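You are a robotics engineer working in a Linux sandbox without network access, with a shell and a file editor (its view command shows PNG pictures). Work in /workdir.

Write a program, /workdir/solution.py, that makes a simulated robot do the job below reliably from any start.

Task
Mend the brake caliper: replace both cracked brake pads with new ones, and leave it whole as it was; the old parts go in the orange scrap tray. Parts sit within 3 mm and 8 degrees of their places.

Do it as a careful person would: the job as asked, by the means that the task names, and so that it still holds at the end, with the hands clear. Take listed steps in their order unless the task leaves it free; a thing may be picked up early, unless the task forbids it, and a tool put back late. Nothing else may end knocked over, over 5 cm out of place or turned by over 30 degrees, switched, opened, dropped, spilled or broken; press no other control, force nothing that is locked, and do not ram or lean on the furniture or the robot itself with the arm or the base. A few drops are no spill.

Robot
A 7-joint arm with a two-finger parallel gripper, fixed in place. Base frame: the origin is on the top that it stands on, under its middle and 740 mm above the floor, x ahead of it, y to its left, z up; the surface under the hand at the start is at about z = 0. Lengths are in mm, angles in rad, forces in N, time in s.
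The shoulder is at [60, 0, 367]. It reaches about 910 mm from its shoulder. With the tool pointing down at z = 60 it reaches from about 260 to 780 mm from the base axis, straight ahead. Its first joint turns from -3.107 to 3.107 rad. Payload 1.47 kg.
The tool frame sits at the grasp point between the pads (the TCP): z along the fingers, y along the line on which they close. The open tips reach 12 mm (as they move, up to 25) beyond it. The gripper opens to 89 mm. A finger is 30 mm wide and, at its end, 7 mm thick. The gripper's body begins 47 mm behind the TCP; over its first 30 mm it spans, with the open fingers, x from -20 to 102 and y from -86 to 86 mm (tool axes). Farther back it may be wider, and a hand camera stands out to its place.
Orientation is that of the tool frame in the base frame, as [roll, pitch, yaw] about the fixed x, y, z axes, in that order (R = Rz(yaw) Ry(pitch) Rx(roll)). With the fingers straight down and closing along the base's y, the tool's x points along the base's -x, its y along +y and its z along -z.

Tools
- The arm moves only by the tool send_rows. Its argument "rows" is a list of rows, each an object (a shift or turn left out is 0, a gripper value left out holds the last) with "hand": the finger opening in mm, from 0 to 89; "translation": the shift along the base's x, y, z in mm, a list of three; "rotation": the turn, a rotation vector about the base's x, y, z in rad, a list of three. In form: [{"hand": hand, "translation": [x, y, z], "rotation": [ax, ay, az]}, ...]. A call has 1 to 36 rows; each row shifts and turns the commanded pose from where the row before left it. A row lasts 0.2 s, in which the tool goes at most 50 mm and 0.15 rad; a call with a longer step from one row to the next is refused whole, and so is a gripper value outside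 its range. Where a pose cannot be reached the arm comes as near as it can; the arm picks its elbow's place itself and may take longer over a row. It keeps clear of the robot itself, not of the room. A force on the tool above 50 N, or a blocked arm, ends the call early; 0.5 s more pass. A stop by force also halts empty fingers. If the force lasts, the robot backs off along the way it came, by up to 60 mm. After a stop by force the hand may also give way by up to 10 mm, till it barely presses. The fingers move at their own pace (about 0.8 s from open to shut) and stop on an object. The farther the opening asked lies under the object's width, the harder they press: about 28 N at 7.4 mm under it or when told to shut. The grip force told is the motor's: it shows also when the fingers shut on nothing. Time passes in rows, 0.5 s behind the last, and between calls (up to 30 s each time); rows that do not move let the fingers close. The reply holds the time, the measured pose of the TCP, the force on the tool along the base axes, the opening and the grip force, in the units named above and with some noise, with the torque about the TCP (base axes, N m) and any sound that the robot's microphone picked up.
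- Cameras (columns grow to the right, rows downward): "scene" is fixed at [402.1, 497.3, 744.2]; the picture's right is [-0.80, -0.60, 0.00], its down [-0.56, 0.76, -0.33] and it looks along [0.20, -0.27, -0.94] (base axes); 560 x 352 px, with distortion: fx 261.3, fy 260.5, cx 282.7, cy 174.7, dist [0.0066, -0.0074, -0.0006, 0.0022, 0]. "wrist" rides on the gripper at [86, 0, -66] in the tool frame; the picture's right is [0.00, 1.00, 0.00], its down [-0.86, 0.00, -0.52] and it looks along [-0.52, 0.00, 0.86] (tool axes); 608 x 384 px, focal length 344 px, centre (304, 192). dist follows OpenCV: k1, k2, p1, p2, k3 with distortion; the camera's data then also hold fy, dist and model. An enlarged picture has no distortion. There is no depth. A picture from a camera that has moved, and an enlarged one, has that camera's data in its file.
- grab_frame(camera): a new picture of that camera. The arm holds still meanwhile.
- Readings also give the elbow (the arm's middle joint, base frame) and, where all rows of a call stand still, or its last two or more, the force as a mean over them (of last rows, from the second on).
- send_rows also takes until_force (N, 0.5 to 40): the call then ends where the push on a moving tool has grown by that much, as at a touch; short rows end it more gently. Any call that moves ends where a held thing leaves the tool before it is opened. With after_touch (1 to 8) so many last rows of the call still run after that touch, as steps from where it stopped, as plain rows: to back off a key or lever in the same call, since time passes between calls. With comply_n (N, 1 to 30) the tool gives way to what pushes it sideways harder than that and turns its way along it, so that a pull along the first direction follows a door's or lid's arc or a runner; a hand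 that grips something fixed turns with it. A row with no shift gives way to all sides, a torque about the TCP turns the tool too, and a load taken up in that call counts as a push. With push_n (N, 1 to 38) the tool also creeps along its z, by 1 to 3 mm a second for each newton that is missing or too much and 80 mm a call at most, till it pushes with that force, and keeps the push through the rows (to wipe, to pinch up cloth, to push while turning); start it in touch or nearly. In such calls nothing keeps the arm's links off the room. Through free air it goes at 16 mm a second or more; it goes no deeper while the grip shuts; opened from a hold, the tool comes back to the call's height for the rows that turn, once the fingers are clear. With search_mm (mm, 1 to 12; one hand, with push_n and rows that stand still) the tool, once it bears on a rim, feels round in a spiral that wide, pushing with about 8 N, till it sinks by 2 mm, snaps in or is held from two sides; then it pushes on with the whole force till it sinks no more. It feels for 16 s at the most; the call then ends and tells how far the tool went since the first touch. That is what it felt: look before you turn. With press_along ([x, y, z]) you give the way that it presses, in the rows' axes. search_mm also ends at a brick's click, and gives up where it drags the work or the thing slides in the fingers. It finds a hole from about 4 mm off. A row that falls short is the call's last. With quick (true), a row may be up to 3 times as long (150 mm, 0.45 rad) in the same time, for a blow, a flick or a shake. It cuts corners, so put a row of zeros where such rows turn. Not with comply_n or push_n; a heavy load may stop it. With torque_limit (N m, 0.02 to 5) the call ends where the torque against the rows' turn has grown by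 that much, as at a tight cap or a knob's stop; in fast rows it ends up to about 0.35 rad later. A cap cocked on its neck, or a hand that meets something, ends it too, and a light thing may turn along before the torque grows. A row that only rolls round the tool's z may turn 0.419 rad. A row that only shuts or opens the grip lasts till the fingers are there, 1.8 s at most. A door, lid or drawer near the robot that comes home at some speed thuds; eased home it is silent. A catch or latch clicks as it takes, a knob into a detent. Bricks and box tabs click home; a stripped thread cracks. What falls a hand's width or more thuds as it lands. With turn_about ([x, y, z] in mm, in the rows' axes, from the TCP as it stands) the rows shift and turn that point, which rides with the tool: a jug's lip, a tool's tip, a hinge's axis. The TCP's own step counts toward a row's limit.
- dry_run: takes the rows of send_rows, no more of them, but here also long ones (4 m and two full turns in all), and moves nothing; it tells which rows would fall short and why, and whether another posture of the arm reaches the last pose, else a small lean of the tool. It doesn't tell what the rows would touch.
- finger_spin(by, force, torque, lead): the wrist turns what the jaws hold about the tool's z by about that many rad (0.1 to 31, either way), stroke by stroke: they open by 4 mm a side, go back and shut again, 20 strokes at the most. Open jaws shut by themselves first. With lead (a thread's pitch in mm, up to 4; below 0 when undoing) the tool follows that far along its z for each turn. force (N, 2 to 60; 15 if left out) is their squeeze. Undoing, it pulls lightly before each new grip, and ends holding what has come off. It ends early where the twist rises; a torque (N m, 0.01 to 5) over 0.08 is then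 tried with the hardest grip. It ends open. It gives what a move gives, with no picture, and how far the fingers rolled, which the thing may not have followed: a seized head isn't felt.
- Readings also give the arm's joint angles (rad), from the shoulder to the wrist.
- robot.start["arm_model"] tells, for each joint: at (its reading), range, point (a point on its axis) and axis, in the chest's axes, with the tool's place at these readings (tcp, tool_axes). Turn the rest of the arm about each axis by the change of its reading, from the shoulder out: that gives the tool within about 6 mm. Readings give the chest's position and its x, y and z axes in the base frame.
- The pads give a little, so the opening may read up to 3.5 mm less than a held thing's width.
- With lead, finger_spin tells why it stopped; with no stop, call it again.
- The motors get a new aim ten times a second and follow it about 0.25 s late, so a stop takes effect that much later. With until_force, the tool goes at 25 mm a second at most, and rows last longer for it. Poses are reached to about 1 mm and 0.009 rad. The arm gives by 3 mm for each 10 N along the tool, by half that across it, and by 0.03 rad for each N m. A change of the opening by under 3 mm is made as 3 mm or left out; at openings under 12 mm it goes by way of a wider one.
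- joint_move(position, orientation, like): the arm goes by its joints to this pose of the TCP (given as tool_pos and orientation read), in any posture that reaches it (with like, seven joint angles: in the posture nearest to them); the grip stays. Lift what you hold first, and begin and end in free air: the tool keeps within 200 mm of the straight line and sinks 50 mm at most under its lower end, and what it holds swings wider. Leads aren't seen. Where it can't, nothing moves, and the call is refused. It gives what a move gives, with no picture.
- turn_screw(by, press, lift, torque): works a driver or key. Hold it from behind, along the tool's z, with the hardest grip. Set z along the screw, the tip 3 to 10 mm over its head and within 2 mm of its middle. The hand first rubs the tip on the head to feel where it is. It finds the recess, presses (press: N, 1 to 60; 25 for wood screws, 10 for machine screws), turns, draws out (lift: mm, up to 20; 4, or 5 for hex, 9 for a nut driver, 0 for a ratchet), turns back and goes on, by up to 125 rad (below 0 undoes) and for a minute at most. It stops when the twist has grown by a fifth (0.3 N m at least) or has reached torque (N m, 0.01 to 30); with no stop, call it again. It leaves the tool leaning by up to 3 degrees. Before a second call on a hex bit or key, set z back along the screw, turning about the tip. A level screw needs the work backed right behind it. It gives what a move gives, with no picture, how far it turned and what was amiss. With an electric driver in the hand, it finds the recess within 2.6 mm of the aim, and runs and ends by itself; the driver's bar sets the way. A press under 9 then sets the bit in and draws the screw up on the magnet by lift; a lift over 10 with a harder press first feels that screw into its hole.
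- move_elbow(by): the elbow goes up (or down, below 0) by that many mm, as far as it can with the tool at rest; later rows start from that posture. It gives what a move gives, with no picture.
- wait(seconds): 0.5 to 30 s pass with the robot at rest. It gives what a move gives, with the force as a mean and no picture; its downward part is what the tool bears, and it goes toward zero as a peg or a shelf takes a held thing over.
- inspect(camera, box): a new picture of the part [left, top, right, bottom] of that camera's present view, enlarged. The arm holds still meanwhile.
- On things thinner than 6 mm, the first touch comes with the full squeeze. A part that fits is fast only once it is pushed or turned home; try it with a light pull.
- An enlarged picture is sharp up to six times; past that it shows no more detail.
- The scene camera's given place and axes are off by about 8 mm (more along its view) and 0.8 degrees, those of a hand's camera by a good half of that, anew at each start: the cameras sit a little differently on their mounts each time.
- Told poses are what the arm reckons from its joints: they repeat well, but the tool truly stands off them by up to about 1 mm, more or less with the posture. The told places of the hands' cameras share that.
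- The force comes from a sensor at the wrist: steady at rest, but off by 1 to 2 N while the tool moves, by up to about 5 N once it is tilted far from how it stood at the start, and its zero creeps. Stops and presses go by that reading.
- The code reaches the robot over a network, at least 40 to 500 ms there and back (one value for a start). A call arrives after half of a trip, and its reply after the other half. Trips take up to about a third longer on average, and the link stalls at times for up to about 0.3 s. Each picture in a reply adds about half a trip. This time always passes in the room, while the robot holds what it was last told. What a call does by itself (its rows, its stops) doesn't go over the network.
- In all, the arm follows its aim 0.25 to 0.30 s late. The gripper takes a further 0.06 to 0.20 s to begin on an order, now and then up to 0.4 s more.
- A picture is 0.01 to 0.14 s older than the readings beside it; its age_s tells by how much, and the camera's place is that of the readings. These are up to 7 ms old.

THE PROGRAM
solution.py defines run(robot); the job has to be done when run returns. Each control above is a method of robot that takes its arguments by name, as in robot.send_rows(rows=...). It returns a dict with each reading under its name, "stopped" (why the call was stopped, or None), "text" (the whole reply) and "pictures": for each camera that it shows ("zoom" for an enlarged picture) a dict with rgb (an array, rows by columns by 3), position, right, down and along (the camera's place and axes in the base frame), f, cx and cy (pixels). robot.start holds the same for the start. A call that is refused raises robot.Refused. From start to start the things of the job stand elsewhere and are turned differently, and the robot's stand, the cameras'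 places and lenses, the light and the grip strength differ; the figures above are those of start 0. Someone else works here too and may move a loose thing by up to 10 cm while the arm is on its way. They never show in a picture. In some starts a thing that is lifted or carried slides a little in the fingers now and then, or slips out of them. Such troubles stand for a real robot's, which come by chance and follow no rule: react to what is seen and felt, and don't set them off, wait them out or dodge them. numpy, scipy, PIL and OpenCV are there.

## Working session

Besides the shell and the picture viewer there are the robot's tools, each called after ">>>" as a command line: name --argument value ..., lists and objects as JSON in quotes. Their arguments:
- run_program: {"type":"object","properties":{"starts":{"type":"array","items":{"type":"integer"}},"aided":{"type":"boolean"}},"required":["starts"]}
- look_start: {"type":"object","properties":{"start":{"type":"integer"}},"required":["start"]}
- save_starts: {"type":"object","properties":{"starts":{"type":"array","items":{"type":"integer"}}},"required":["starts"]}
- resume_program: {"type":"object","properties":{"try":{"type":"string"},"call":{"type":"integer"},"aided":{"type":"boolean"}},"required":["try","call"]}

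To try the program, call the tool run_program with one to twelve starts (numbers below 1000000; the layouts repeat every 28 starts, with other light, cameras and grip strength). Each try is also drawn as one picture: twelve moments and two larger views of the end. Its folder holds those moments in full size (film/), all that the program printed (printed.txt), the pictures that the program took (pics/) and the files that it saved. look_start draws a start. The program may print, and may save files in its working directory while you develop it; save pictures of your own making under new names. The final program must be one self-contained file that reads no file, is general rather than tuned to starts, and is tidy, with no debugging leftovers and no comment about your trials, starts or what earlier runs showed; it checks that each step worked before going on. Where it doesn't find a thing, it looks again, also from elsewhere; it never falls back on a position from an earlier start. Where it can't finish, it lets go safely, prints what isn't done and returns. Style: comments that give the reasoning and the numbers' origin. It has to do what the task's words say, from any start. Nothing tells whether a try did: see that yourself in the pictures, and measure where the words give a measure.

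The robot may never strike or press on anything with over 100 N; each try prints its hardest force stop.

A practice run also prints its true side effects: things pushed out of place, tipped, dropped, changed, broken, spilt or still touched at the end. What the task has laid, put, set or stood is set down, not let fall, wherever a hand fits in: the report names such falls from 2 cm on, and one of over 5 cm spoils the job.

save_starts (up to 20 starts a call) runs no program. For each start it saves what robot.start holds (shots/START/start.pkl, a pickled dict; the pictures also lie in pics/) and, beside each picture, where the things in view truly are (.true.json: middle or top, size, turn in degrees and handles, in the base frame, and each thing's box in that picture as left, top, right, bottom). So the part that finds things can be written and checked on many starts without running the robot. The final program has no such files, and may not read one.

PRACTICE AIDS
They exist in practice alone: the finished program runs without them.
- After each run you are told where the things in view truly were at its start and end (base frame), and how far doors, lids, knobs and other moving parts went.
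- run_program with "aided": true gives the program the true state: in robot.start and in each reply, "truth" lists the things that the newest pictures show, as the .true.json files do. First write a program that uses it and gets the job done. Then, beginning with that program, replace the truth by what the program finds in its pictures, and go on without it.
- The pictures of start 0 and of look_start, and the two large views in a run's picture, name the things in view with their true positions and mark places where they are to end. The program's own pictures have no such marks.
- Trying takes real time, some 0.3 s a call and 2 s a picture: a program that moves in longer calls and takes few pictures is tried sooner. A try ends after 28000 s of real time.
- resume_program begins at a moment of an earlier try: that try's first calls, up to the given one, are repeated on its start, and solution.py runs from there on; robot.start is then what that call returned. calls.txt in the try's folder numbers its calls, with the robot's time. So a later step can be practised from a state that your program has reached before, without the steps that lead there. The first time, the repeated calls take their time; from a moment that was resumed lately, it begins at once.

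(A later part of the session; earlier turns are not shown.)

```bash
cd /workdir && cat src/60_job.py
```

```text
# ---------------------------------------------------------------- the job

CRUISE = 235  # a held pad hangs 72 mm below the TCP, can slide 33 mm more and has to clear the tabs (118 mm)
DRAWN = 48.5  # drawn out so far, the pin frees both pads and still rests in the front ear
TRIES = 5


def pin_pose(drawn, level=False):
    """The pin in the caliper's frame. Resting in the front ear alone, it droops by its play."""
    return turn(X, 0 if level or drawn < 22 else 3.8, (0, -21.5, 90)) @ shift(0, -drawn, 89.8)


def facing_in(side, y, z, lean=0):
    """A pad that stands on the front (-1) or back (1) side, its lining towards the middle."""
    return turn(Z, 90 + 90 * side) @ shift(0, -y, z) @ turn(X, -lean)


class Pad:
    def __init__(self, paint, side, place):
        self.paint, self.side = paint, side
        self.place = place    # where it was last seen, or left the fingers
        self.at_rest = True   # whether it is known to be there


class Job:
    def __init__(self, robot):
        self.arm = Arm(robot)
        self.kit = np.eye(4)
        self.rack = self.scrap = None
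        self.drawn = 0
        self.old, self.new = {}, {}
        self.held = None  # the pose of the pad last taken, in the tool's frame

    # ------------------------------------------------------------ what is where

    @property
    def pads(self):
        return [*self.old.values(), *self.new.values()]

    def seat(self, side):
        """Where a pad rests in the caliper; the lining's weight tips it inwards."""
        return self.kit @ facing_in(side, 10.9, 38, 1.2)

    def things(self, *but):
        """(shape, pose) of all that is known to stand about, but for the given shapes and pads."""
        fixed = [(CALIPER, self.kit), (KIT_TRAY, self.kit), (PIN, self.kit @ pin_pose(self.drawn)),
                 (RACK, self.rack), (SCRAP_TRAY, self.scrap)]
        return ([(shape, place) for shape, place in fixed if place is not None and shape not in but]
                + [(PAD, pad.place) for pad in self.pads if pad.at_rest and pad not in but])

    def hover(self, spot, yaw=0, back=0, height=CRUISE):
        """Goes above a spot, square to the caliper, and `back` mm off it on the camera's side."""
        self.arm.rise(min(height, CRUISE))
        self.arm.travel(pose((*spot[:2], height), self.kit[:3, :3]) @ turn(Z, yaw) @ DOWN @ shift(back, 0, 0))

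    def try_hover(self, *where):
        try:
            self.hover(*where)
        except self.arm.robot.Refused:
            return False
        return True

    def look_round(self, spot):
        """Views of a spot from all four sides, as far as the arm gets there."""
        return [self.arm.view() for yaw in (90, 180, 270, 0) if self.try_hover(spot, yaw, 40)]

    def find_kit(self):
        """Surveys the bench from above: first ahead, then to both sides and farther out."""
        self.arm.open(89)  # open fingers hide the least
        for bearing, reach, yaw in ((0, 300, 0), (30, 380, 75), (-30, 380, -75), (0, 520, 180), (0, 520, 0)):
            self.kit = np.eye(4)
            self.hover(apply(turn(Z, bearing), (reach, 0, 0)), 90 + yaw, 0, 350)
            view = self.arm.view()
            ahead = apply(self.arm.pose, (-200, 0, 0)) * (1, 1, 0)
            guess = recognise([view], CALIPER, standing_guesses(view, CALIPER, ahead, 420, 40), UPRIGHT, least=0.55)
            if guess is not None and self.measure_kit(guess):
                break
        else:
            raise Trouble("the caliper was not found")
        self.old = {side: Pad(RUST, side, self.seat(side)) for side in (-1, 1)}
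        # The kit is laid out in a row, the rack and the scrap tray 185 mm from the caliper.
        self.scrap, self.rack = self.kit @ shift(185, 0, 0), self.kit @ shift(-185, 0, 0)
        self.new = {side: Pad(RED, side, self.rack @ facing_in(side, 33, 12, 2.1)) for side in (-1, 1)}

    def measure_kit(self, guess):
        """Fits the caliper and the camera's mount at once: as the hand turns, only the latter turns along."""
        self.kit = shift(0, 0, -guess[2, 3]) @ guess  # it stands on the bench: a height is the camera's error
        views = self.look_round(self.kit[:3, 3])
        # Each view alone is off by the mount's error, 10 mm or so, which cancels in their mean.
        grid = [self.kit @ shift(x, y, 0) for x, y in product(range(-24, 25, 8), repeat=2)]
        seen = {view: recognise([view], CALIPER, grid, UPRIGHT, least=0.5) for view in views}
        views = [view for view in views if seen[view] is not None]
        if len(views) < 3:
            return False
        self.kit[:2, 3] = np.mean([seen[view][:2, 3] for view in views], axis=0)
        for view in views:
            view.mount = inverse(views[0].told) @ self.kit @ inverse(seen[views[0]]) @ views[0].told
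        for _ in range(2):
            pads = [(PAD, self.seat(side)) for side in (-1, 1)]
            self.kit = fit(views, CALIPER, self.kit, ON_BENCH, pads, calibrate=True)
        if agreement(views, CALIPER, self.kit, pads) < 0.6:
            return False
        # Only the pin's head tells the front from the back.
        self.kit = max((self.kit, self.kit @ turn(Z, 180)),
                       key=lambda kit: agreement(views, PIN[:1], kit @ pin_pose(0), [(CALIPER, kit), *pads]))
        self.arm.mount = views[0].mount
        self.hover(self.kit[:3, 3], 0, -10, 175)  # a near view ties the result to the working posture
        views.append(self.arm.view())
        self.kit = fit(views, CALIPER, self.kit, ON_BENCH, pads, (3, 2, 2), calibrate=True)
        self.arm.mount = views[0].mount
        plate = apply(self.kit, CALIPER[0].skin(6)[:, 0])  # plain grey, so it shows the colour cast
        self.arm.cast = np.median(np.concatenate(
            [view.redness[view.pixels_at(plate)][view.unhidden(plate, [(CALIPER, self.kit)])] for view in views]))
        return True

    def find_loose(self, shape, place, others, paint=None):
        """Where the rack or the scrap tray stands now, or None: someone may have moved it."""
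        # From 310 mm up, all of the tray shows beside a held pad.
        for yaw, back, height in ((0, 0, 310), (0, 90, 380), (180, 90, 380), (90, 0, 380), (270, 0, 380)):
            if not self.try_hover(place[:3, 3], yaw, back, height):
                continue
            view = self.arm.view()
            if self.arm.held_width:
                view.screens.append((PAD, self.arm.pose @ self.held))
            guesses = [place, *standing_guesses(view, shape, place[:3, 3], 140, 20)]
            found = recognise([view], shape, guesses, ON_BENCH, others, paint, least=0.75)
            if found is not None:  # both look the same after half a turn: the nearer reading is kept
                return found if apart(found, place)[1] < 90 else found @ turn(Z, 180)
        return None

    def find_rack(self):
        rack = self.find_loose(RACK, self.rack, self.things(RACK))
        if rack is not None:
            for pad in self.new.values():
                if np.abs(apply(inverse(self.rack) @ pad.place, TAB / 2)[:2]).max() < 50:  # it goes along
                    pad.place = rack @ inverse(self.rack) @ pad.place
            self.rack = rack

    def find_pin(self):
        """Measures how far the pin is drawn out, from above its head or else from the side."""
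        for yaw, back in ((0, 15), (90, 0), (270, 0)):
            self.hover(apply(self.kit, (0, -50, 0)), yaw, back, 190)
            view, others = self.arm.view(), self.things(PIN)
            guesses = [self.kit @ pin_pose(drawn) for drawn in range(0, 60, 4)]
            place = recognise([view], PIN, guesses, IN_EAR, others)
            if place is not None:
                self.drawn = -(inverse(self.kit) @ place)[1, 3]
                return
        raise Trouble("the pin is not in the caliper")

    def search(self, pad, spot):
        """The pose of a pad that lies any way round within 110 mm of a spot, or None."""
        views, others = self.look_round(spot), self.things(pad)
        if len(views) < 2:
            return None
        alike = [(PAD, other.place) for other in self.pads
                 if other.at_rest and other is not pad and other.paint is pad.paint]
        alike += [(SCRAP_TRAY, self.scrap)] if pad.paint is RUST else []
        low = np.array([spot[0] - 110, spot[1] - 110, -6])
        guesses = Votes(views, pad.paint, others, alike, low, low + (220, 220, 170)).loose_guesses()
        return recognise(views, PAD, [pad.place, *guesses], FREE, others, pad.paint)

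    def find_pad(self, pad):
        """Looks where the pad should stand, then all round that place, then farther afield."""
        spot = apply(pad.place, TAB / 2)
        self.hover(spot, 0, 20, 200)
        place = recognise([self.arm.view()], PAD, [pad.place], IN_SLOT, self.things(pad), pad.paint, least=0.5)
        # Behind the kit the search goes less far, as the leaflet stands there.
        for offset in ((0, 0), (0, -140), (140, 0), (-140, 0), (0, 80), (140, -140), (-140, -140)):
            if place is None:
                place = self.search(pad, spot + self.kit[:3, :2] @ offset)
        if place is None:
            raise Trouble("a pad was not found")
        pad.place, pad.at_rest = place, True

    def find_held(self, pad):
        """Measures how the pad has slid or swung in the fingers, unless they hide it."""
        arm = self.arm

        def between_fingers(place):
            return share_held(shift(0, 0, -4) @ inverse(arm.pose) @ place) > 0  # also by the tab's very end

        for yaw in (20, -20, 50):  # turned, so that no line of the kit runs beside an edge of the pad
            self.hover(self.kit[:3, 3], yaw)
            view = arm.view()
            # First a plain slide, then any pose, in steps within the 4 mm that a fit can pull in.
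            for swings, asides, least in (([0], [0], 0.72), (range(-88, 89, 8), range(-12, 13, 6), 0.6)):
                guesses = [arm.pose @ shift(aside, 0, slide) @ turn(Y, swing, 20 * Z) @ self.held
                           for swing, aside, slide in product(swings, asides, range(-21, 29, 7))]
                place = recognise([view], PAD, guesses, IN_FINGERS, (), pad.paint, least, between_fingers)
                if place is not None:
                    # Its distance is the least sure; an enlarged picture settles that.
                    views, sight = [view, arm.view(apply(place, BARE_PLATE[:, 0]))], view.camera[:3, 2]
                    fits = [fit(views, PAD, pose(k * sight) @ place, IN_FINGERS, reaches=(3, 2, 2))
                            for k in range(-6, 7, 2)]
                    self.held = inverse(arm.pose) @ max(fits, key=lambda found: agreement(views, PAD, found))
                    return

    def find_scrap(self):
        scrap = self.find_loose(SCRAP_RIM, self.scrap, self.things(SCRAP_TRAY), ORANGE)
        if scrap is None:
            raise Trouble("the scrap tray was not found")
        for pad in self.old.values():
            if pad.at_rest and self.over_scrap(pad.place):  # it goes along
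                pad.place = scrap @ inverse(self.scrap) @ pad.place
        self.scrap = scrap

    def over_scrap(self, place):
        return np.all(np.abs(apply(inverse(self.scrap) @ place, BODY)[:2]) < (50, 60))

    def in_scrap(self, pad):
        """Looks for the pad in the scrap tray. Rust is as red as the tray, but a quarter darker."""
        self.find_scrap()
        others, floor = self.things(pad), apply(self.scrap, SCRAP_TRAY[0].skin(8)[:, 0])

        def inside(place):
            spots = apply(place, BARE_PLATE[:, 0])
            dark = view.red[view.pixels_at(spots)] < 0.83 * np.percentile(view.red[view.pixels_at(floor)], 95)
            unexplained = ~view.in_line(spots, [thing for thing in others if thing[0] is PAD])
            return self.over_scrap(place) and np.mean(dark & unexplained) > 0.5

        for yaw in (0, 90, 180):
            if self.try_hover(self.scrap[:3, 3], yaw, 10, 200):
                view = self.arm.view()
                guesses = lying_guesses(view, apply(self.scrap, 8 * Z), 48)
                place = recognise([view], PAD, guesses, FREE, others, least=0.55, possible=inside)
                if place is not None:
                    pad.place, pad.at_rest = place, True
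                    return True
        return False

    def seated(self, pad):
        """Within the task's 3 mm and 8 degrees, with some reserve for the measurement."""
        distance, degrees = apart(pad.place, self.seat(pad.side), TAB)
        return distance < 2.5 and degrees < 5

    # ------------------------------------------------------------ handling pads

    def take(self, tool, width):
        """Comes in along the fingers, feeling its way, and grips. False if the thing isn't held."""
        arm, before = self.arm, tool @ shift(0, 0, -35)
        arm.open(width + SPREAD)
        if apart(arm.aim, tool)[1] > 15:
            arm.rise(CRUISE)
            arm.travel(pose((*before[:2, 3], CRUISE), tool[:3, :3]))
        arm.move(pose((*before[:2, 3], max(before[2, 3], 155)), tool[:3, :3]))  # the tips clear all tabs
        if arm.move(before, touch=5) and not arm.move(tool, touch=5):
            arm.shift(-2 * tool[:3, 2])  # off what it touched, as the tips reach farther when they shut
        if apart(arm.pose, tool)[0] < 5 and arm.grip(width):
            return True
        self.let_go(width)
        return False

    def let_go(self, width):
        self.arm.open(width + SPREAD)
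        self.arm.shift(40 * Z)

    def pick(self, pad):
        """Lifts a pad to cruising height. False if it isn't held or won't come."""
        if not self.take(plan_grip(pad.place, [*self.things(), (BACKDROP, self.kit)], self.kit[:3, 1]), TAB_WIDTH):
            return False
        start = self.arm.aim
        self.held = inverse(self.arm.pose) @ pad.place
        if not self.arm.shift(50 * Z, touch=8):  # a slot is 40 mm deep, and a pad weighs 1.2 N
            self.arm.move(start, touch=8)
            self.let_go(TAB_WIDTH)
            return False
        pad.at_rest = False
        self.arm.rise(CRUISE)
        return True

    def straighten(self):
        """Swings a pad that sticks out sideways into line with the fingers.

        Held by its thin edges it pivots under a push of about 3 N. So its lower edge is set
        against the caliper's end face, and the grip goes round that edge until both are upright.
        """
        swing = swing_of(self.held)
        length = apply(inverse(self.held), 20 * Z)[2]  # from the lower edge to the fingertips
        pivot, yaw = apply(self.held, length * Z), np.copysign(90, swing)
        wall = 58 + (8 if swing * self.held[1, 0] > 0 else 2)  # the lining or the back meets the face

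        def tool(part, away=0):
            # The pad starts 40 degrees aslant at most. 10 mm off the middle, the fingers miss the bleed nipple.
            return (self.kit @ shift(wall + away, -10, 50) @ turn(Y, part * min(abs(swing), 40)) @ pose(length * Z)
                    @ turn(Y, -part * abs(swing)) @ turn(Z, yaw) @ DOWN @ pose(-pivot))

        self.hover(tool(1, 15)[:3, 3], yaw)
        self.arm.move(shift(0, 0, 60) @ tool(1, 15))
        for goal in (tool(1, 15), *(tool(part) for part in np.linspace(1, 0, 6))):
            if not self.arm.move(goal, touch=10):
                break
        self.held = turn(Y, -swing, pivot) @ self.held
        self.arm.shift(15 * self.kit[:3, 0])
        self.arm.rise(CRUISE)

    def lay_in_scrap(self, pad):
        """Sets the held pad's lower edge on the tray's floor, the pad leaning far over, and lets go."""
        self.find_held(pad)
        self.find_scrap()
        swing = swing_of(self.held)
        yaw, swing = (180, -swing) if swing < -35 else (0, swing)  # a pad that sticks out points to the back
        lean = turn(X, np.clip(60 - swing, 0, 60)) @ turn(Z, yaw) @ DOWN  # at 60 degrees the wrist clears the bench
        # The second pad's body comes to lie on the first one's tab, 40 mm on.
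        tool = self.scrap @ shift(0, 35 - 20 * pad.side, 14) @ lean @ pose(-self.held[:3, 3])
        self.hover(tool[:3, 3], yaw)
        if not (self.arm.move(shift(0, 0, 130) @ tool) and self.arm.move(shift(0, 0, 30) @ tool, touch=6)):
            raise Trouble("the arm does not reach into the scrap tray")
        self.arm.move(shift(0, 0, -15) @ tool, touch=3)
        pad.place = self.arm.pose @ self.held
        self.let_go(TAB_WIDTH)

    def lower_into_slot(self, pad, seat):
        """Lowers the held pad into a slot; where it catches, lifts it, looks and tries beside that."""
        for aside in (0, 1, -1, 2, -2, 3, -3):
            tool = seat @ shift(0, aside, 0) @ inverse(self.held)
            self.arm.travel(shift(0, 0, CRUISE - tool[2, 3]) @ tool)
            self.arm.move(shift(0, 0, 88) @ tool)  # its lower edge is now just above a neighbour's tab
            touched = not self.arm.move(shift(0, 0, -6) @ tool, touch=5)
            # A slot is at least 16 mm deep: with 10 mm left the pad is in it, and has slid in the grip.
            if touched and self.arm.pose[2, 3] - tool[2, 3] < 10:
                pad.place = seat
                self.let_go(TAB_WIDTH)
                return
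            self.arm.shift(50 * Z, touch=15)
            self.find_held(pad)
        raise Trouble("a new pad does not go into its slot")

    def insert(self, pad):
        """Brings the held pad into the caliper or, if it needs a better grip first, into the rack."""
        for _ in range(TRIES):
            self.find_held(pad)
            if abs(swing_of(self.held)) < 25:  # the hand can lean that far
                break
            self.straighten()
        else:
            raise Trouble("a new pad cannot be stood upright")
        seat = self.kit @ facing_in(pad.side, 10.2, 38)
        # Fingers that are as far apart as a tab is wide would catch the neighbour's tab too.
        neighbours = [(PAD, other.place) for other in self.pads if other.at_rest]
        if clearance(apply(seat @ inverse(self.held), hand_points(TAB_WIDTH)), neighbours).min() < 1.5:
            self.find_rack()
            seat = self.rack @ facing_in(pad.side, 33, 12)
        self.lower_into_slot(pad, seat)

    def after_slip(self, pad):
        if not pad.at_rest:  # else it was still over its slot, and has most likely dropped back in
            pad.place = self.arm.pose @ self.held
        pad.at_rest = False
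        self.arm.rise(CRUISE)
        self.arm.open(TAB_WIDTH + SPREAD)

    # ------------------------------------------------------------ the steps

    def draw_pin(self):
        """Draws the pin until both pads are free, and leaves it resting in the front ear."""
        for _ in range(TRIES):
            self.find_pin()
            if self.drawn > DRAWN - 2:
                return
            if self.take(self.kit @ pin_pose(self.drawn) @ PIN_GRIP, HEAD_WIDTH):
                with suppress(Slipped):
                    if self.arm.move(self.kit @ pin_pose(DRAWN, level=True) @ PIN_GRIP, touch=38):
                        self.arm.move(self.kit @ pin_pose(DRAWN) @ PIN_GRIP, touch=5)
                self.let_go(HEAD_WIDTH)
        raise Trouble("the pin does not come out")

    def scrap_pad(self, side):
        pad = self.old[side]
        for _ in range(TRIES):
            self.find_pad(pad)
            try:
                if self.pick(pad):
                    self.lay_in_scrap(pad)
            except Slipped:
                self.after_slip(pad)
            if not pad.at_rest and self.in_scrap(pad):
                return
        raise Trouble("a cracked pad could not be brought to the scrap tray")

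    def fit_pad(self, side):
        pad = self.new[side]
        for _ in range(TRIES):
            if not self.seated(pad):
                self.find_rack()
            self.find_pad(pad)
            if self.seated(pad):
                return
            try:
                if self.pick(pad):
                    self.insert(pad)
            except Slipped:
                self.after_slip(pad)
        raise Trouble("a new pad could not be seated")

    def push_pin(self):
        """Pushes the pin home. The far ear leaves it 0.5 mm, so where it catches it tries beside that."""
        for _ in range(TRIES):
            self.find_pin()
            if self.drawn < 1.5:
                return
            if not self.take(self.kit @ pin_pose(self.drawn) @ PIN_GRIP, HEAD_WIDTH):
                continue
            with suppress(Slipped):
                drawn = self.drawn
                for x, z in ((0, 0), (0, -1), (0, 1), (1, 0), (-1, 0), (0, -2), (1, -1), (-1, -1), (0, 2)):
                    line = self.kit @ shift(0.8 * x, 0, 0.8 * z)
                    self.arm.move(line @ pin_pose(drawn, level=True) @ PIN_GRIP)
                    self.arm.move(line @ pin_pose(-3) @ PIN_GRIP, touch=8)
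                    left = -(inverse(self.kit) @ self.arm.pose @ inverse(PIN_GRIP))[1, 3]
                    if left < 2.5:
                        break
                    drawn = min(left + 4, DRAWN)
            self.let_go(HEAD_WIDTH)
        raise Trouble("the pin does not go home")

    def check(self):
        for pad in self.new.values():
            self.find_pad(pad)
            if not self.seated(pad):
                raise Trouble("a new pad is not in its place")

    def withdraw(self):
        """Sets down whatever is still held and takes the hand clear."""
        with suppress(Slipped):
            if self.arm.held_width:
                self.arm.shift((30 - self.arm.aim[2, 3]) * Z, touch=4)
                self.let_go(self.arm.held_width)
        self.arm.rise(CRUISE + 50)


def run(robot):
    job = Job(robot)
    steps = [("find the caliper", job.find_kit),
             ("draw the pin", job.draw_pin),
             ("put the front cracked pad in the scrap tray", lambda: job.scrap_pad(-1)),
             ("put the back cracked pad in the scrap tray", lambda: job.scrap_pad(1)),
             ("fit the front new pad", lambda: job.fit_pad(-1)),
             ("fit the back new pad", lambda: job.fit_pad(1)),
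             ("push the pin home", job.push_pin),
             ("check the caliper", job.check)]
    for done, (_, step) in enumerate(steps):
        try:
            step()
        except (Trouble, robot.Refused) as reason:
            print(f"Stopped: {reason}. Not done: {'; '.join(name for name, _ in steps[done:])}.")
            break
    else:
        print("Done: both pads are replaced, the pin is home and the cracked pads are in the scrap tray.")
    job.withdraw()
```

```bash
cd /workdir && cat src/10_geometry.py src/20_models.py
```

```text
from collections import namedtuple
from contextlib import suppress
from itertools import product

import cv2
import numpy as np
from scipy.ndimage import gaussian_filter, maximum_filter
from scipy.spatial import ConvexHull
from scipy.spatial.transform import Rotation

X, Y, Z = np.eye(3)


class Trouble(Exception):
    """A step that could not be done, even after trying again."""


# ---------------------------------------------------------------- poses (4 x 4, mm)

def pose(position=(0, 0, 0), rotation=np.eye(3)):
    T = np.eye(4)
    T[:3, :3], T[:3, 3] = rotation, position
    return T


def shift(x, y, z):
    return pose((x, y, z))


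def turn(axis, degrees, about=(0, 0, 0)):
    R = Rotation.from_rotvec(np.radians(degrees) * np.asarray(axis, float)).as_matrix()
    return pose(about - R @ about, R)


def nudge(six):
    """The pose of a shift (three numbers) and a rotation vector (three more)."""
    return pose(six[:3], cv2.Rodrigues(np.array(six[3:], float))[0])


def inverse(T):
    return pose(-T[:3, :3].T @ T[:3, 3], T[:3, :3].T)


def apply(T, points):
    return np.asarray(points, float) @ T[:3, :3].T + T[:3, 3]


def difference(A, B):
    """Shift and rotation vector, in base axes, that lead from pose A to pose B."""
    return B[:3, 3] - A[:3, 3], Rotation.from_matrix(B[:3, :3] @ A[:3, :3].T).as_rotvec()


def apart(A, B, point=(0, 0, 0)):
    """How far two poses of one thing differ: mm at the given point of it, and degrees."""
    return (np.linalg.norm(apply(A, point) - apply(B, point)),
            np.degrees(np.linalg.norm(difference(A, B)[1])))


def unit(v):
    return v / np.linalg.norm(v, axis=-1, keepdims=True)


def angle(u, v):
    return np.degrees(np.arccos(np.clip(unit(u) @ unit(v), -1, 1)))


# ---------------------------------------------------------------- shapes

class Prism:
    """A convex outline drawn out along one axis (tapering to `far`), with points on its edges.

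    A spacing of 0 gives no edge points: such a prism only hides things and stands in the way.
    """

    def __init__(self, outline, axis, ends, spacing=2.0, far=None):
        n = len(outline)
        self.corners = np.vstack([np.insert(np.array(rim, float), axis, end, axis=1)
                                  for rim, end in zip((outline, far or outline), ends)])
        self.planes = np.unique(ConvexHull(self.corners).equations.round(6), axis=0)
        self.middle = self.corners.mean(axis=0)
        self.radius = np.linalg.norm(self.corners - self.middle, axis=1).max()
        pairs = [(k + i, k + (i + 1) % n) for k in (0, n) for i in range(n)]
        pairs += [(i, i + n) for i in range(n)]
        samples = []
        for a, b in self.corners[np.array(pairs)] if spacing else ():
            faces = np.argsort(-self.heights((a + b) / 2))[:2]
            count = max(1, round(np.linalg.norm(b - a) / spacing))
            samples += [[a + (b - a) * (i + 0.5) / count, unit(b - a), *self.planes[faces, :3]]
                        for i in range(count)]
        # Each sample: its place, the edge's direction, the normals of the two faces beside it.
        self.samples = np.array(samples).reshape(-1, 4, 3)

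    def heights(self, points):
        return points @ self.planes[:, :3].T + self.planes[:, 3]

    def distance(self, points):
        """Distance from the prism (a little under it off the corners); negative inside."""
        return self.heights(points).max(axis=-1)

    def hides(self, eye, points, grow):
        """Which of the lines of sight from eye to points pass through the prism."""
        at_eye, at_points = self.heights(eye) - grow, self.heights(points) - grow
        rise = at_points - at_eye
        crossing = -at_eye / np.where(np.abs(rise) < 1e-9, 1e-9, rise)
        enters = np.where(rise <= -1e-9, crossing, 0).max(axis=1).clip(min=0)
        leaves = np.where(rise > -1e-9, crossing, 1).min(axis=1).clip(max=1)
        return enters < leaves

    def skin(self, spacing):
        """A grid of points on each face, as rows of place and normal."""
        rows = []
        for plane, on_it in zip(self.planes, np.abs(self.heights(self.corners)).T < 1e-3):
            u = unit(np.cross(plane[:3], np.eye(3)[np.abs(plane[:3]).argmin()]))
            axes = np.array([u, np.cross(plane[:3], u)])
            ticks = [np.linspace(t.min(), t.max(), 2 * max(1, round(np.ptp(t) / spacing)) + 1)[1::2]
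                     for t in axes @ self.corners[on_it].T]
            points = np.stack(np.meshgrid(*ticks), -1).reshape(-1, 2) @ axes - plane[3] * plane[:3]
            rows += [[point, plane[:3]] for point in points[self.distance(points) < 1e-3]]
        return np.array(rows)


def box(xs, ys, zs, spacing=2.0):
    return Prism([(xs[0], ys[0]), (xs[1], ys[0]), (xs[1], ys[1]), (xs[0], ys[1])], 2, zs, spacing)


def chamfered(half, low, high, cut_low, cut_high):
    """Outline of a rectangle, +-half by low..high, with its corners cut off."""
    right = [(half - cut_low, low), (half, low + cut_low), (half, high - cut_high), (half - cut_high, high)]
    return list(dict.fromkeys(right + [(-u, v) for u, v in reversed(right)]))


def circle(u, v, radius, sides=16):
    return [(u + radius * np.cos(a), v + radius * np.sin(a)) for a in np.arange(sides) * 2 * np.pi / sides]


def dish(x, y, zs):
    """An open box, +-x by +-y, with 3 mm walls; zs are its underside, floor and rim."""
    return [box((-x, x), (-y, y), zs[:2], 0),
            *(box((s * x, s * (x - 3)), (-y, y), zs[1:], 0) for s in (-1, 1)),
            *(box((-x, x), (s * y, s * (y - 3)), zs[1:], 0) for s in (-1, 1))]


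def clearance(points, things, limit=10.0):
    """Each point's distance from the bench and from the (shape, pose) pairs, up to a limit."""
    room = np.minimum(points[:, 2], limit)
    for shape, place in things:
        local = apply(inverse(place), points)
        for prism in shape:
            near = np.square(local - prism.middle).sum(axis=1) < (prism.radius + limit) ** 2
            room[near] = np.minimum(room[near], prism.distance(local[near]))
    return room


# ---------------------------------------------------------------- the kit, as measured (mm)
# The caliper's frame stands on the bench under its middle: x runs along the two pad slots and
# y along the pin that locks the pads, whose head is at the front (-y).

def caliper_shape():
    parts = [box((-99.1, 99.1), (-69.2, 69.2), (17.1, 17.4), 4),  # the plate's rim is its one clean edge
             box((-99, 99), (-69, 69), (4, 17), 0),
             box((-59.2, 59.2), (-21.6, 21.6), (17.4, 37.6), 3),  # pedestal, up to the slots' floor
             box((38, 46), (18, 26), (75, 103), 0)]               # bleed nipple
    body, bevel = chamfered(55.1, 29.6, 75.5, 8.5, 13.2), chamfered(52.6, 32.1, 73, 7, 11.7)
    for s in (-1, 1):
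        bridge = [(s * x, z) for x, z in [(37.7, 29.6), *body[:4], (37.7, 75.5)]]
        ear = circle(0, 90, 7.9)[:9] + [(-7.9, 75.5), (7.9, 75.5)]
        parts += [Prism(body, 1, (s * 13.7, s * 32.8), 3), Prism(body, 1, (s * 32.8, s * 34.2), 3, bevel),
                  Prism(bridge, 1, (-13.7, 13.7), 3), Prism(ear, 1, (s * 13.4, s * 29.8))]
        for x in (-20, 20):  # piston caps
            cap = circle(x, 53.1, 17.3, 24)
            parts += [Prism(cap, 1, (s * 34.2, s * 42.1), 4),
                      Prism(cap, 1, (s * 42.1, s * 46), 4, circle(x, 53.1, 13.4, 24))]
    return parts


CALIPER = caliper_shape()
KIT_TRAY = dish(260, 82.5, (0, 4, 12))
SCRAP_TRAY = dish(62.5, 72.5, (4, 8, 29))
SCRAP_RIM = [Prism(chamfered(61.5, -71.5, 71.5, 7, 7), 2, (26, 28), 4)]
BACKDROP = [box((-400, 400), (190, 400), (0, 280), 0)]  # kept clear for the leaflet behind the kit
RACK = [box((-50, 50), (-50, 50), (4, 11.7), 3),
        *(box((-44.7, 44.7), (y - 3, y + 3), (11.7, 27.7), 3) for y in (-38.5, -21.5, 21.5, 38.5))]
PIN = [Prism(circle(0, 0, 8), 1, (-50, -30.5)), Prism(circle(0, 0, 2.3), 1, (-30.5, 33))]

# A pad's frame lies on the lower edge of its back plate: z runs up to the tab, y to the lining.
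PAD = [Prism(chamfered(34.9, 0, 39.8, 5.2, 5.2), 1, (-1.8, 1.8)),
       Prism(chamfered(12.8, 39.8, 79.9, 0, 4.3), 1, (-1.8, 1.8)),
       Prism(chamfered(32.2, 2.5, 36.9, 5.5, 5.5), 1, (1.8, 7.6))]
BODY, TAB = np.array([0, 0, 20.0]), np.array([0, 0, 60.0])  # the middles of its two halves

# A paint: the spots that bear it (rows of place and normal) and its range of redness, which is
# log(R/G) - 0.55 log(G/B). Warm light and shade hardly change that: grey is 0, the brown rack
# stays under 0.13, rust and orange lie near 0.25 (orange lower where it glares), red near 0.8.
Paint = namedtuple("Paint", "spots low high")
BARE_PLATE = np.array([spot for prism in PAD[:2] for spot in prism.skin(4.5)
                       if all(part.distance(spot.sum(axis=0)) > 0 for part in PAD)])
RUST, RED = Paint(BARE_PLATE, 0.13, 0.46), Paint(BARE_PLATE, 0.46, np.inf)
ORANGE = Paint(np.array([(point * (0.9, 0.9, 1), Z) for point in SCRAP_RIM[0].samples[:, 0]]), 0.06, 0.6)


def fingertip(opening):
    """How far the tips reach past the TCP: they swing on an arc, from 12 mm when open to 25."""
    return 25 - 13 * (opening / 89) ** 2


def hand_shape(opening):
    """Fingers (first four prisms), links, body and camera in the tool's frame."""
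    tip, gap = fingertip(opening), opening / 2
    return [*(box((-15, 15), (s * gap, s * (gap + 7)), (tip - 12, tip), 0) for s in (-1, 1)),
            *(box((-15, 15), (s * gap, s * (gap + 13)), (-47, tip - 12), 0) for s in (-1, 1)),
            *(Prism([(s * (gap + 8), tip - 40), (s * (gap + 42), -47), (s * (gap + 8), -47)], 0, (-15, 15), 0)
              for s in (-1, 1)),
            box((-20, 20), (-gap - 42, gap + 42), (-77, -47), 0),
            box((-45, 105), (-50, 50), (-200, -62), 0)]
```

```bash
cd /workdir && cat src/30_vision.py src/40_search.py
```

```text
# ---------------------------------------------------------------- fitting shapes to pictures

class View:
    """A picture with its camera.

    `mount` corrects the told camera pose, in the camera's frame, and `cast` is the redness that
    grey has in it. `screens` are the (shape, pose) pairs that block this view alone: the fingers.
    """

    def __init__(self, picture, mount, cast, screens):
        rgb = np.asarray(picture["rgb"], np.float32)
        # The root evens out the contrast between lit and shaded parts.
        self.smooth = cv2.GaussianBlur(np.sqrt(rgb + 8) * 16, (0, 0), 0.7)
        self.redness = np.log(cv2.GaussianBlur(rgb, (0, 0), 1) + 5) @ (1, -1.55, 0.55) - cast
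        self.red = rgb[..., 0]
        axes = np.column_stack([picture["right"], picture["down"], picture["along"]])
        self.told = pose(picture["position"], Rotation.from_matrix(axes).as_matrix())
        self.focal = np.array([picture["f"], picture.get("fy", picture["f"])])
        self.centre = np.array([picture["cx"], picture["cy"]]) - 0.5
        self.size = np.array(rgb.shape[1::-1])
        self.mount, self.screens = mount, screens

    @property
    def camera(self):
        return self.told @ self.mount

    def project(self, points):
        p = apply(inverse(self.camera), points)
        return p[..., :2] / p[..., 2:].clip(min=1) * self.focal + self.centre

    def shows(self, pixels, margin=3):
        return ((pixels > margin) & (pixels < self.size - 1 - margin)).all(axis=-1)

    def pixels_at(self, points):
        return tuple(self.project(points).round().clip(0, self.size - 1).astype(int).T[::-1])

    def coloured(self, points, paint):
        redness = self.redness[self.pixels_at(points)]
        return (redness > paint.low) & (redness < paint.high)

    def behind(self, points, things, grow):
        """Which points lie behind one of the things, these being grown by so many mm."""
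        eye = self.camera[:3, 3]
        rays, hidden = unit(points - eye), np.zeros(len(points), bool)
        for shape, place in things:
            back = inverse(place)
            for prism in shape:
                middle = apply(place, prism.middle) - eye
                near = ~hidden & (middle @ middle - (rays @ middle) ** 2 < (prism.radius + 5) ** 2)
                hidden[near] = prism.hides(apply(back, eye), apply(back, points[near]), grow)
        return hidden

    def in_line(self, points, things):
        """Which points fall on one of the things in the picture, whether before or behind it."""
        eye = self.camera[:3, 3]
        return self.behind(eye + 2000 * unit(points - eye), things, 2)

    def unhidden(self, points, things):
        """Which points the picture shows. Screens count 1.5 mm larger, as their place is less sure."""
        return (self.shows(self.project(points)) & ~self.behind(points, things, -0.15)
                & ~self.behind(points, self.screens, 1.5))


def read(image, pixels):
    pixels = np.asarray(pixels, np.float32)
    return cv2.remap(image, pixels[..., 0], pixels[..., 1], cv2.INTER_LINEAR, borderMode=cv2.BORDER_REPLICATE)


def match_edges(view, shape, place, others, reach):
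    """Pairs the visible edge samples with the best step in colour within `reach` pixels.

    Gives the samples (in the thing's frame), the edges' normals in the picture, the pixels
    found, and whether the step there was clear of the grain.
    """
    samples = np.concatenate([prism.samples for prism in shape])
    to_eye = unit(apply(inverse(place), view.camera[:3, 3]) - samples[:, 0])
    facing = np.einsum("nij,nj->ni", samples[:, 2:], to_eye)
    outline = (facing.max(axis=1) > 0) & (facing.min(axis=1) <= 0)
    # A crease counts where it is sharp and neither of its faces is seen almost edge-on.
    crease = (facing.min(axis=1) > 0.25) & ((samples[:, 2] * samples[:, 3]).sum(axis=1) < 0.5)
    samples = samples[outline | crease]
    # A point just outside the edge is tested, which also drops seams between two prisms.
    outside = samples[:, 0] + 0.4 * unit(samples[:, 2] + samples[:, 3])
    samples = samples[view.unhidden(apply(place, outside), [(shape, place), *others])]
    if not len(samples):
        return np.zeros((0, 3)), np.zeros((0, 2)), np.zeros((0, 2)), np.zeros(0, bool)
    pixels = view.project(apply(place, samples[:, 0]))
    along = unit(view.project(apply(place, samples[:, 0] + 0.1 * samples[:, 1])) - pixels + 1e-9)
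    normals = along[:, ::-1] * (1, -1)
    offsets = np.arange(-reach - 1, reach + 1.01, 0.5)
    lines = pixels[:, None] + offsets[:, None] * normals[:, None]
    profile = sum(read(view.smooth, lines + k * along[:, None]) for k in (-1, 0, 1)) / 3
    step = np.linalg.norm(profile[:, 2:] - profile[:, :-2], axis=2)
    before, here, after = step[:, :-2], step[:, 1:-1], step[:, 2:]
    peaks = np.where((here >= before) & (here > after), here, 0)
    best = (np.sqrt(peaks) * np.exp(-0.5 * (offsets[2:-2] / (0.8 * reach)) ** 2)).argmax(axis=1)
    before, here, after, peak = (a[np.arange(len(best)), best] for a in (before, here, after, peaks))
    between = (0.25 * (after - before) / (2 * here - before - after + 1e-6)).clip(-0.25, 0.25)
    return samples[:, 0], normals, pixels + (offsets[2:-2][best] + between)[:, None] * normals, peak > 4


def misses(view, place, matches):
    points, normals, found, _ = matches
    return ((view.project(apply(place, points)) - found) * normals).sum(axis=1)


def agreement(views, shape, place, others=()):
    """The share of a thing's visible edges that the pictures bear out within a pixel."""
    hits = []
    for view in views:
        matches = match_edges(view, shape, place, others, 3)
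        hits.extend(matches[3] & (np.abs(misses(view, place, matches)) < 1))
    return np.sum(hits) / max(len(hits), 60)  # a few samples could agree by chance


# How freely a fit may shift (mm) and turn (rad) a thing, for a miss of one pixel at one sample.
FREE = (10, 10, 10, 0.2, 0.2, 0.2)
UPRIGHT = (30, 30, 30, 1e-6, 1e-6, 0.3)
ON_BENCH = (30, 30, 1e-3, 1e-6, 1e-6, 0.3)
IN_SLOT = (1, 1, 0.05, 0.01, 0.002, 0.005)
IN_FINGERS = (0.5, 10, 10, 0.2, 0.003, 0.003)
IN_EAR = (1, 10, 0.05, 0.002, 1e-6, 0.02)
MOUNT_LEEWAY = (4, 4, 5, 0.008, 0.008, 0.008)  # the hand camera's stated mounting error


def fit(views, shape, place, leeway, others=(), reaches=(8, 6, 4, 3, 2, 2), calibrate=False):
    """Draws a thing's pose, and with `calibrate` the camera's mount, onto the pictures' edges."""
    stiffness = 1 / np.square([*leeway, *(MOUNT_LEEWAY if calibrate else [1e-6] * 6)])
    moved = np.zeros(12)
    for reach in reaches:
        found = [match_edges(view, shape, place, others, reach) for view in views]
        for cutoff in (1.5 * reach, reach, 0.7 * reach):
            normal, gradient = np.diag(stiffness), stiffness * moved
            for view, matches in zip(views, found):
                points, normals, _, clear = matches
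                miss = misses(view, place, matches)
                into_camera = inverse(view.camera) @ place
                p = apply(into_camera, points)
                across = normals * view.focal / p[:, 2:]
                by_camera = np.column_stack([across, -(across * p[:, :2]).sum(axis=1) / p[:, 2]])
                by_thing = by_camera @ into_camera[:3, :3]
                J = np.hstack([by_thing, np.cross(points, by_thing), -by_camera, -np.cross(p, by_camera)])
                weight = clear * (1 - (miss / cutoff) ** 2).clip(min=0) ** 2  # Tukey's weights
                normal = normal + J.T @ (J * weight[:, None])
                gradient = gradient + J.T @ (miss * weight)
            change = -np.linalg.solve(normal, gradient)
            moved += change
            place = place @ nudge(change[:6])
            for view in views if calibrate else ():
                view.mount = view.mount @ nudge(change[6:])
    return place


# ---------------------------------------------------------------- searching pictures

def painted(views, shape, place, paint, others):
    """The share of a paint's visible spots that have its colour."""
    points, normals = apply(place, paint.spots[:, 0] + 0.3 * paint.spots[:, 1]), paint.spots[:, 1] @ place[:3, :3].T
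    hits = []
    for view in views:
        facing = (unit(view.camera[:3, 3] - points) * normals).sum(axis=1) > 0.2
        hits.extend(view.coloured(points, paint)[facing & view.unhidden(points, [(shape, place), *others])])
    return np.sum(hits) / max(len(hits), 10)


def recognise(views, shape, guesses, leeway, others=(), paint=None, least=0.6, possible=lambda place: True):
    """Fits from each guess; gives the pose that edges and paint bear out best, or None.

    A true fit has 0.7 to 0.95 of its edges borne out, one by chance hardly half of them.
    """
    best, top = None, 0
    for guess in filter(possible, guesses):
        place = fit(views, shape, guess, leeway, others)
        edges = agreement(views, shape, place, others) if possible(place) else 0
        colour = painted(views, shape, place, paint, others) if paint and edges > least else 1
        if edges > least and colour > 0.6 and edges + 0.5 * colour > top:
            best, top = place, edges + 0.5 * colour
    return best


def standing_guesses(view, shape, around, span, count, stance=np.eye(4), cell=4):
    """Likely poses, within `span` of a point, of a thing that rests level in the given stance.

    The picture is laid out at the height of each of the thing's level edges, and the directions
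    of the lines in it are compared with those of the edges, for every place and half a turn.
    """
    samples = np.concatenate([prism.samples for prism in shape])
    outside = samples[:, 0] + 0.4 * unit(samples[:, 2] + samples[:, 3])
    covered = np.any([prism.hides(1e4 * stance[2, :3], outside, -0.15) for prism in shape], axis=0)
    samples = samples @ stance[:3, :3].T
    samples[:, 0] += stance[:3, 3]
    samples = samples[~covered & (np.abs(samples[:, 1, 2]) < 0.01) & (samples[:, 2:, 2].max(axis=1) > 0.5)]
    samples = samples[::1 + len(samples) // 160]
    levels = (samples[:, 0, 2] / cell).round() * cell
    rim, width = int(np.linalg.norm(samples[:, 0], axis=1).max() / cell) + 2, int(2 * span / cell)
    ticks = (np.arange(width + 2 * rim) - rim) * cell - span
    ground = np.stack(np.meshgrid(ticks + around[0], ticks + around[1], around[2], indexing="ij"), -1)[:, :, 0]
    lines = {}
    for level in np.unique(levels):
        pixels = view.project(ground + level * Z)
        dx, dy = np.gradient(read(view.smooth, pixels), axis=(0, 1))
        # Squared as a complex number, a slope keeps its line's direction and loses its sign.
        square = ((dx + 1j * dy) ** 2).sum(axis=2) * view.shows(pixels)
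        lines[level] = gaussian_filter(square, 0.8) / (gaussian_filter(np.abs(square), 0.8) + 100)
    yaws = np.arange(-90, 90, 5)
    scores = np.zeros((len(yaws), width, width))
    for score, yaw in zip(scores, yaws):
        for (point, along), level in zip(apply(turn(Z, yaw), samples[:, :2]), levels):
            i, j = rim + (point[:2] / cell).round().astype(int)
            score -= (lines[level][i:i + width, j:j + width] * complex(along[0], -along[1]) ** 2).real
    peaks = np.argsort(-np.where(scores == maximum_filter(scores, 5), scores, 0), axis=None)[:count]
    return [pose(ground[i + rim, j + rim]) @ turn(Z, yaws[k]) @ stance
            for k, i, j in zip(*np.unravel_index(peaks, scores.shape))]


def lying_guesses(view, around, span):
    """Likely poses of a pad that lies flat, either face up, on a surface through the given point."""
    stances = [turn(Z, heading) @ shift(0, 40, 6) @ turn(X, 90) @ turn(Z, face) @ shift(0, -3, 0)
               for heading, face in product((0, 180), repeat=2)]
    return [guess for stance in stances for guess in standing_guesses(view, PAD, around, span, 4, stance, 3)]


class Votes:
    """A block of cells, each with a vote from every view on whether it has a pad's colour.

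    The vote is 1 or -1, and 0 where the cell is hidden or one of the known things in `alike`
    accounts for the colour.
    """

    def __init__(self, views, paint, others, alike, low, high, cell=3):
        self.views, self.low, self.cell = views, low, cell
        self.counts = ((high - low) / cell).astype(int) + 1
        cells = low + cell * np.indices(self.counts).reshape(3, -1).T
        self.buried = clearance(cells, others, 0) < -0.7 * cell
        self.votes = np.zeros((len(views), len(cells)))
        for vote, view in zip(self.votes, views):
            coloured = view.coloured(cells, paint)
            known = coloured & view.in_line(cells, alike)
            vote[:] = (2.0 * coloured - 1) * (view.unhidden(cells, others) & ~known)
        self.spots = cells[(self.votes.min(axis=0) >= 0) & (self.votes.sum(axis=0) >= min(2, len(views)))]
        self.random = np.random.default_rng(0)

    def score(self, rotations, tabs):
        """For each pad pose: the votes on its faces, by their apparent size, less what is buried."""
        points = (BARE_PLATE[:, 0] - TAB) @ rotations.transpose(0, 2, 1) + tabs[:, None]
        where = np.ravel_multi_index(((points - self.low) / self.cell).round().astype(int).T, self.counts, "clip").T
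        total = -1.0 * self.buried[where].sum(axis=1)
        for vote, view in zip(self.votes, self.views):
            to_eye = np.einsum("nij,ni->nj", rotations, unit(view.camera[:3, 3] - tabs))
            total += (vote[where] * (to_eye @ BARE_PLATE[:, 1].T).clip(min=0)).sum(axis=1)
        return total

    def climb(self, rotations, tabs, count=5):
        """Improves pad poses by ever smaller random steps; gives the best few that differ."""
        scores = self.score(rotations, tabs)
        for size in np.geomspace(1, 0.12, 50):
            keep = np.argsort(-scores)[:int(500 * size)]
            rotations, tabs, scores = rotations[keep], tabs[keep], scores[keep]
            steps = self.random.normal(size=(len(keep), 6)) * size * (5, 5, 5, 0.2, 0.2, 0.2)
            new_tabs = tabs + np.einsum("nij,nj->ni", rotations, steps[:, :3])
            new_rotations = rotations @ Rotation.from_rotvec(steps[:, 3:]).as_matrix()
            new_scores = self.score(new_rotations, new_tabs)
            up = new_scores > scores
            rotations[up], tabs[up], scores[up] = new_rotations[up], new_tabs[up], new_scores[up]
        places = []
        for k in np.argsort(-scores):
            place = pose(tabs[k] - rotations[k] @ TAB, rotations[k])
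            if all(max(apart(place, other)) > 6 for other in places):
                places.append(place)
        return places[:count]

    def loose_guesses(self, tries=6000):
        """Likely poses of a pad that may lie any way round."""
        if not len(self.spots):
            return []
        rotations = Rotation.from_quat(self.random.normal(size=(tries, 4))).as_matrix()
        places = self.climb(rotations, self.random.choice(self.spots, tries))
        # Where little but the tab shows, only the edges can tell on which side the lining is.
        return places + [place @ turn(Z, 180) for place in places[:2]]
```

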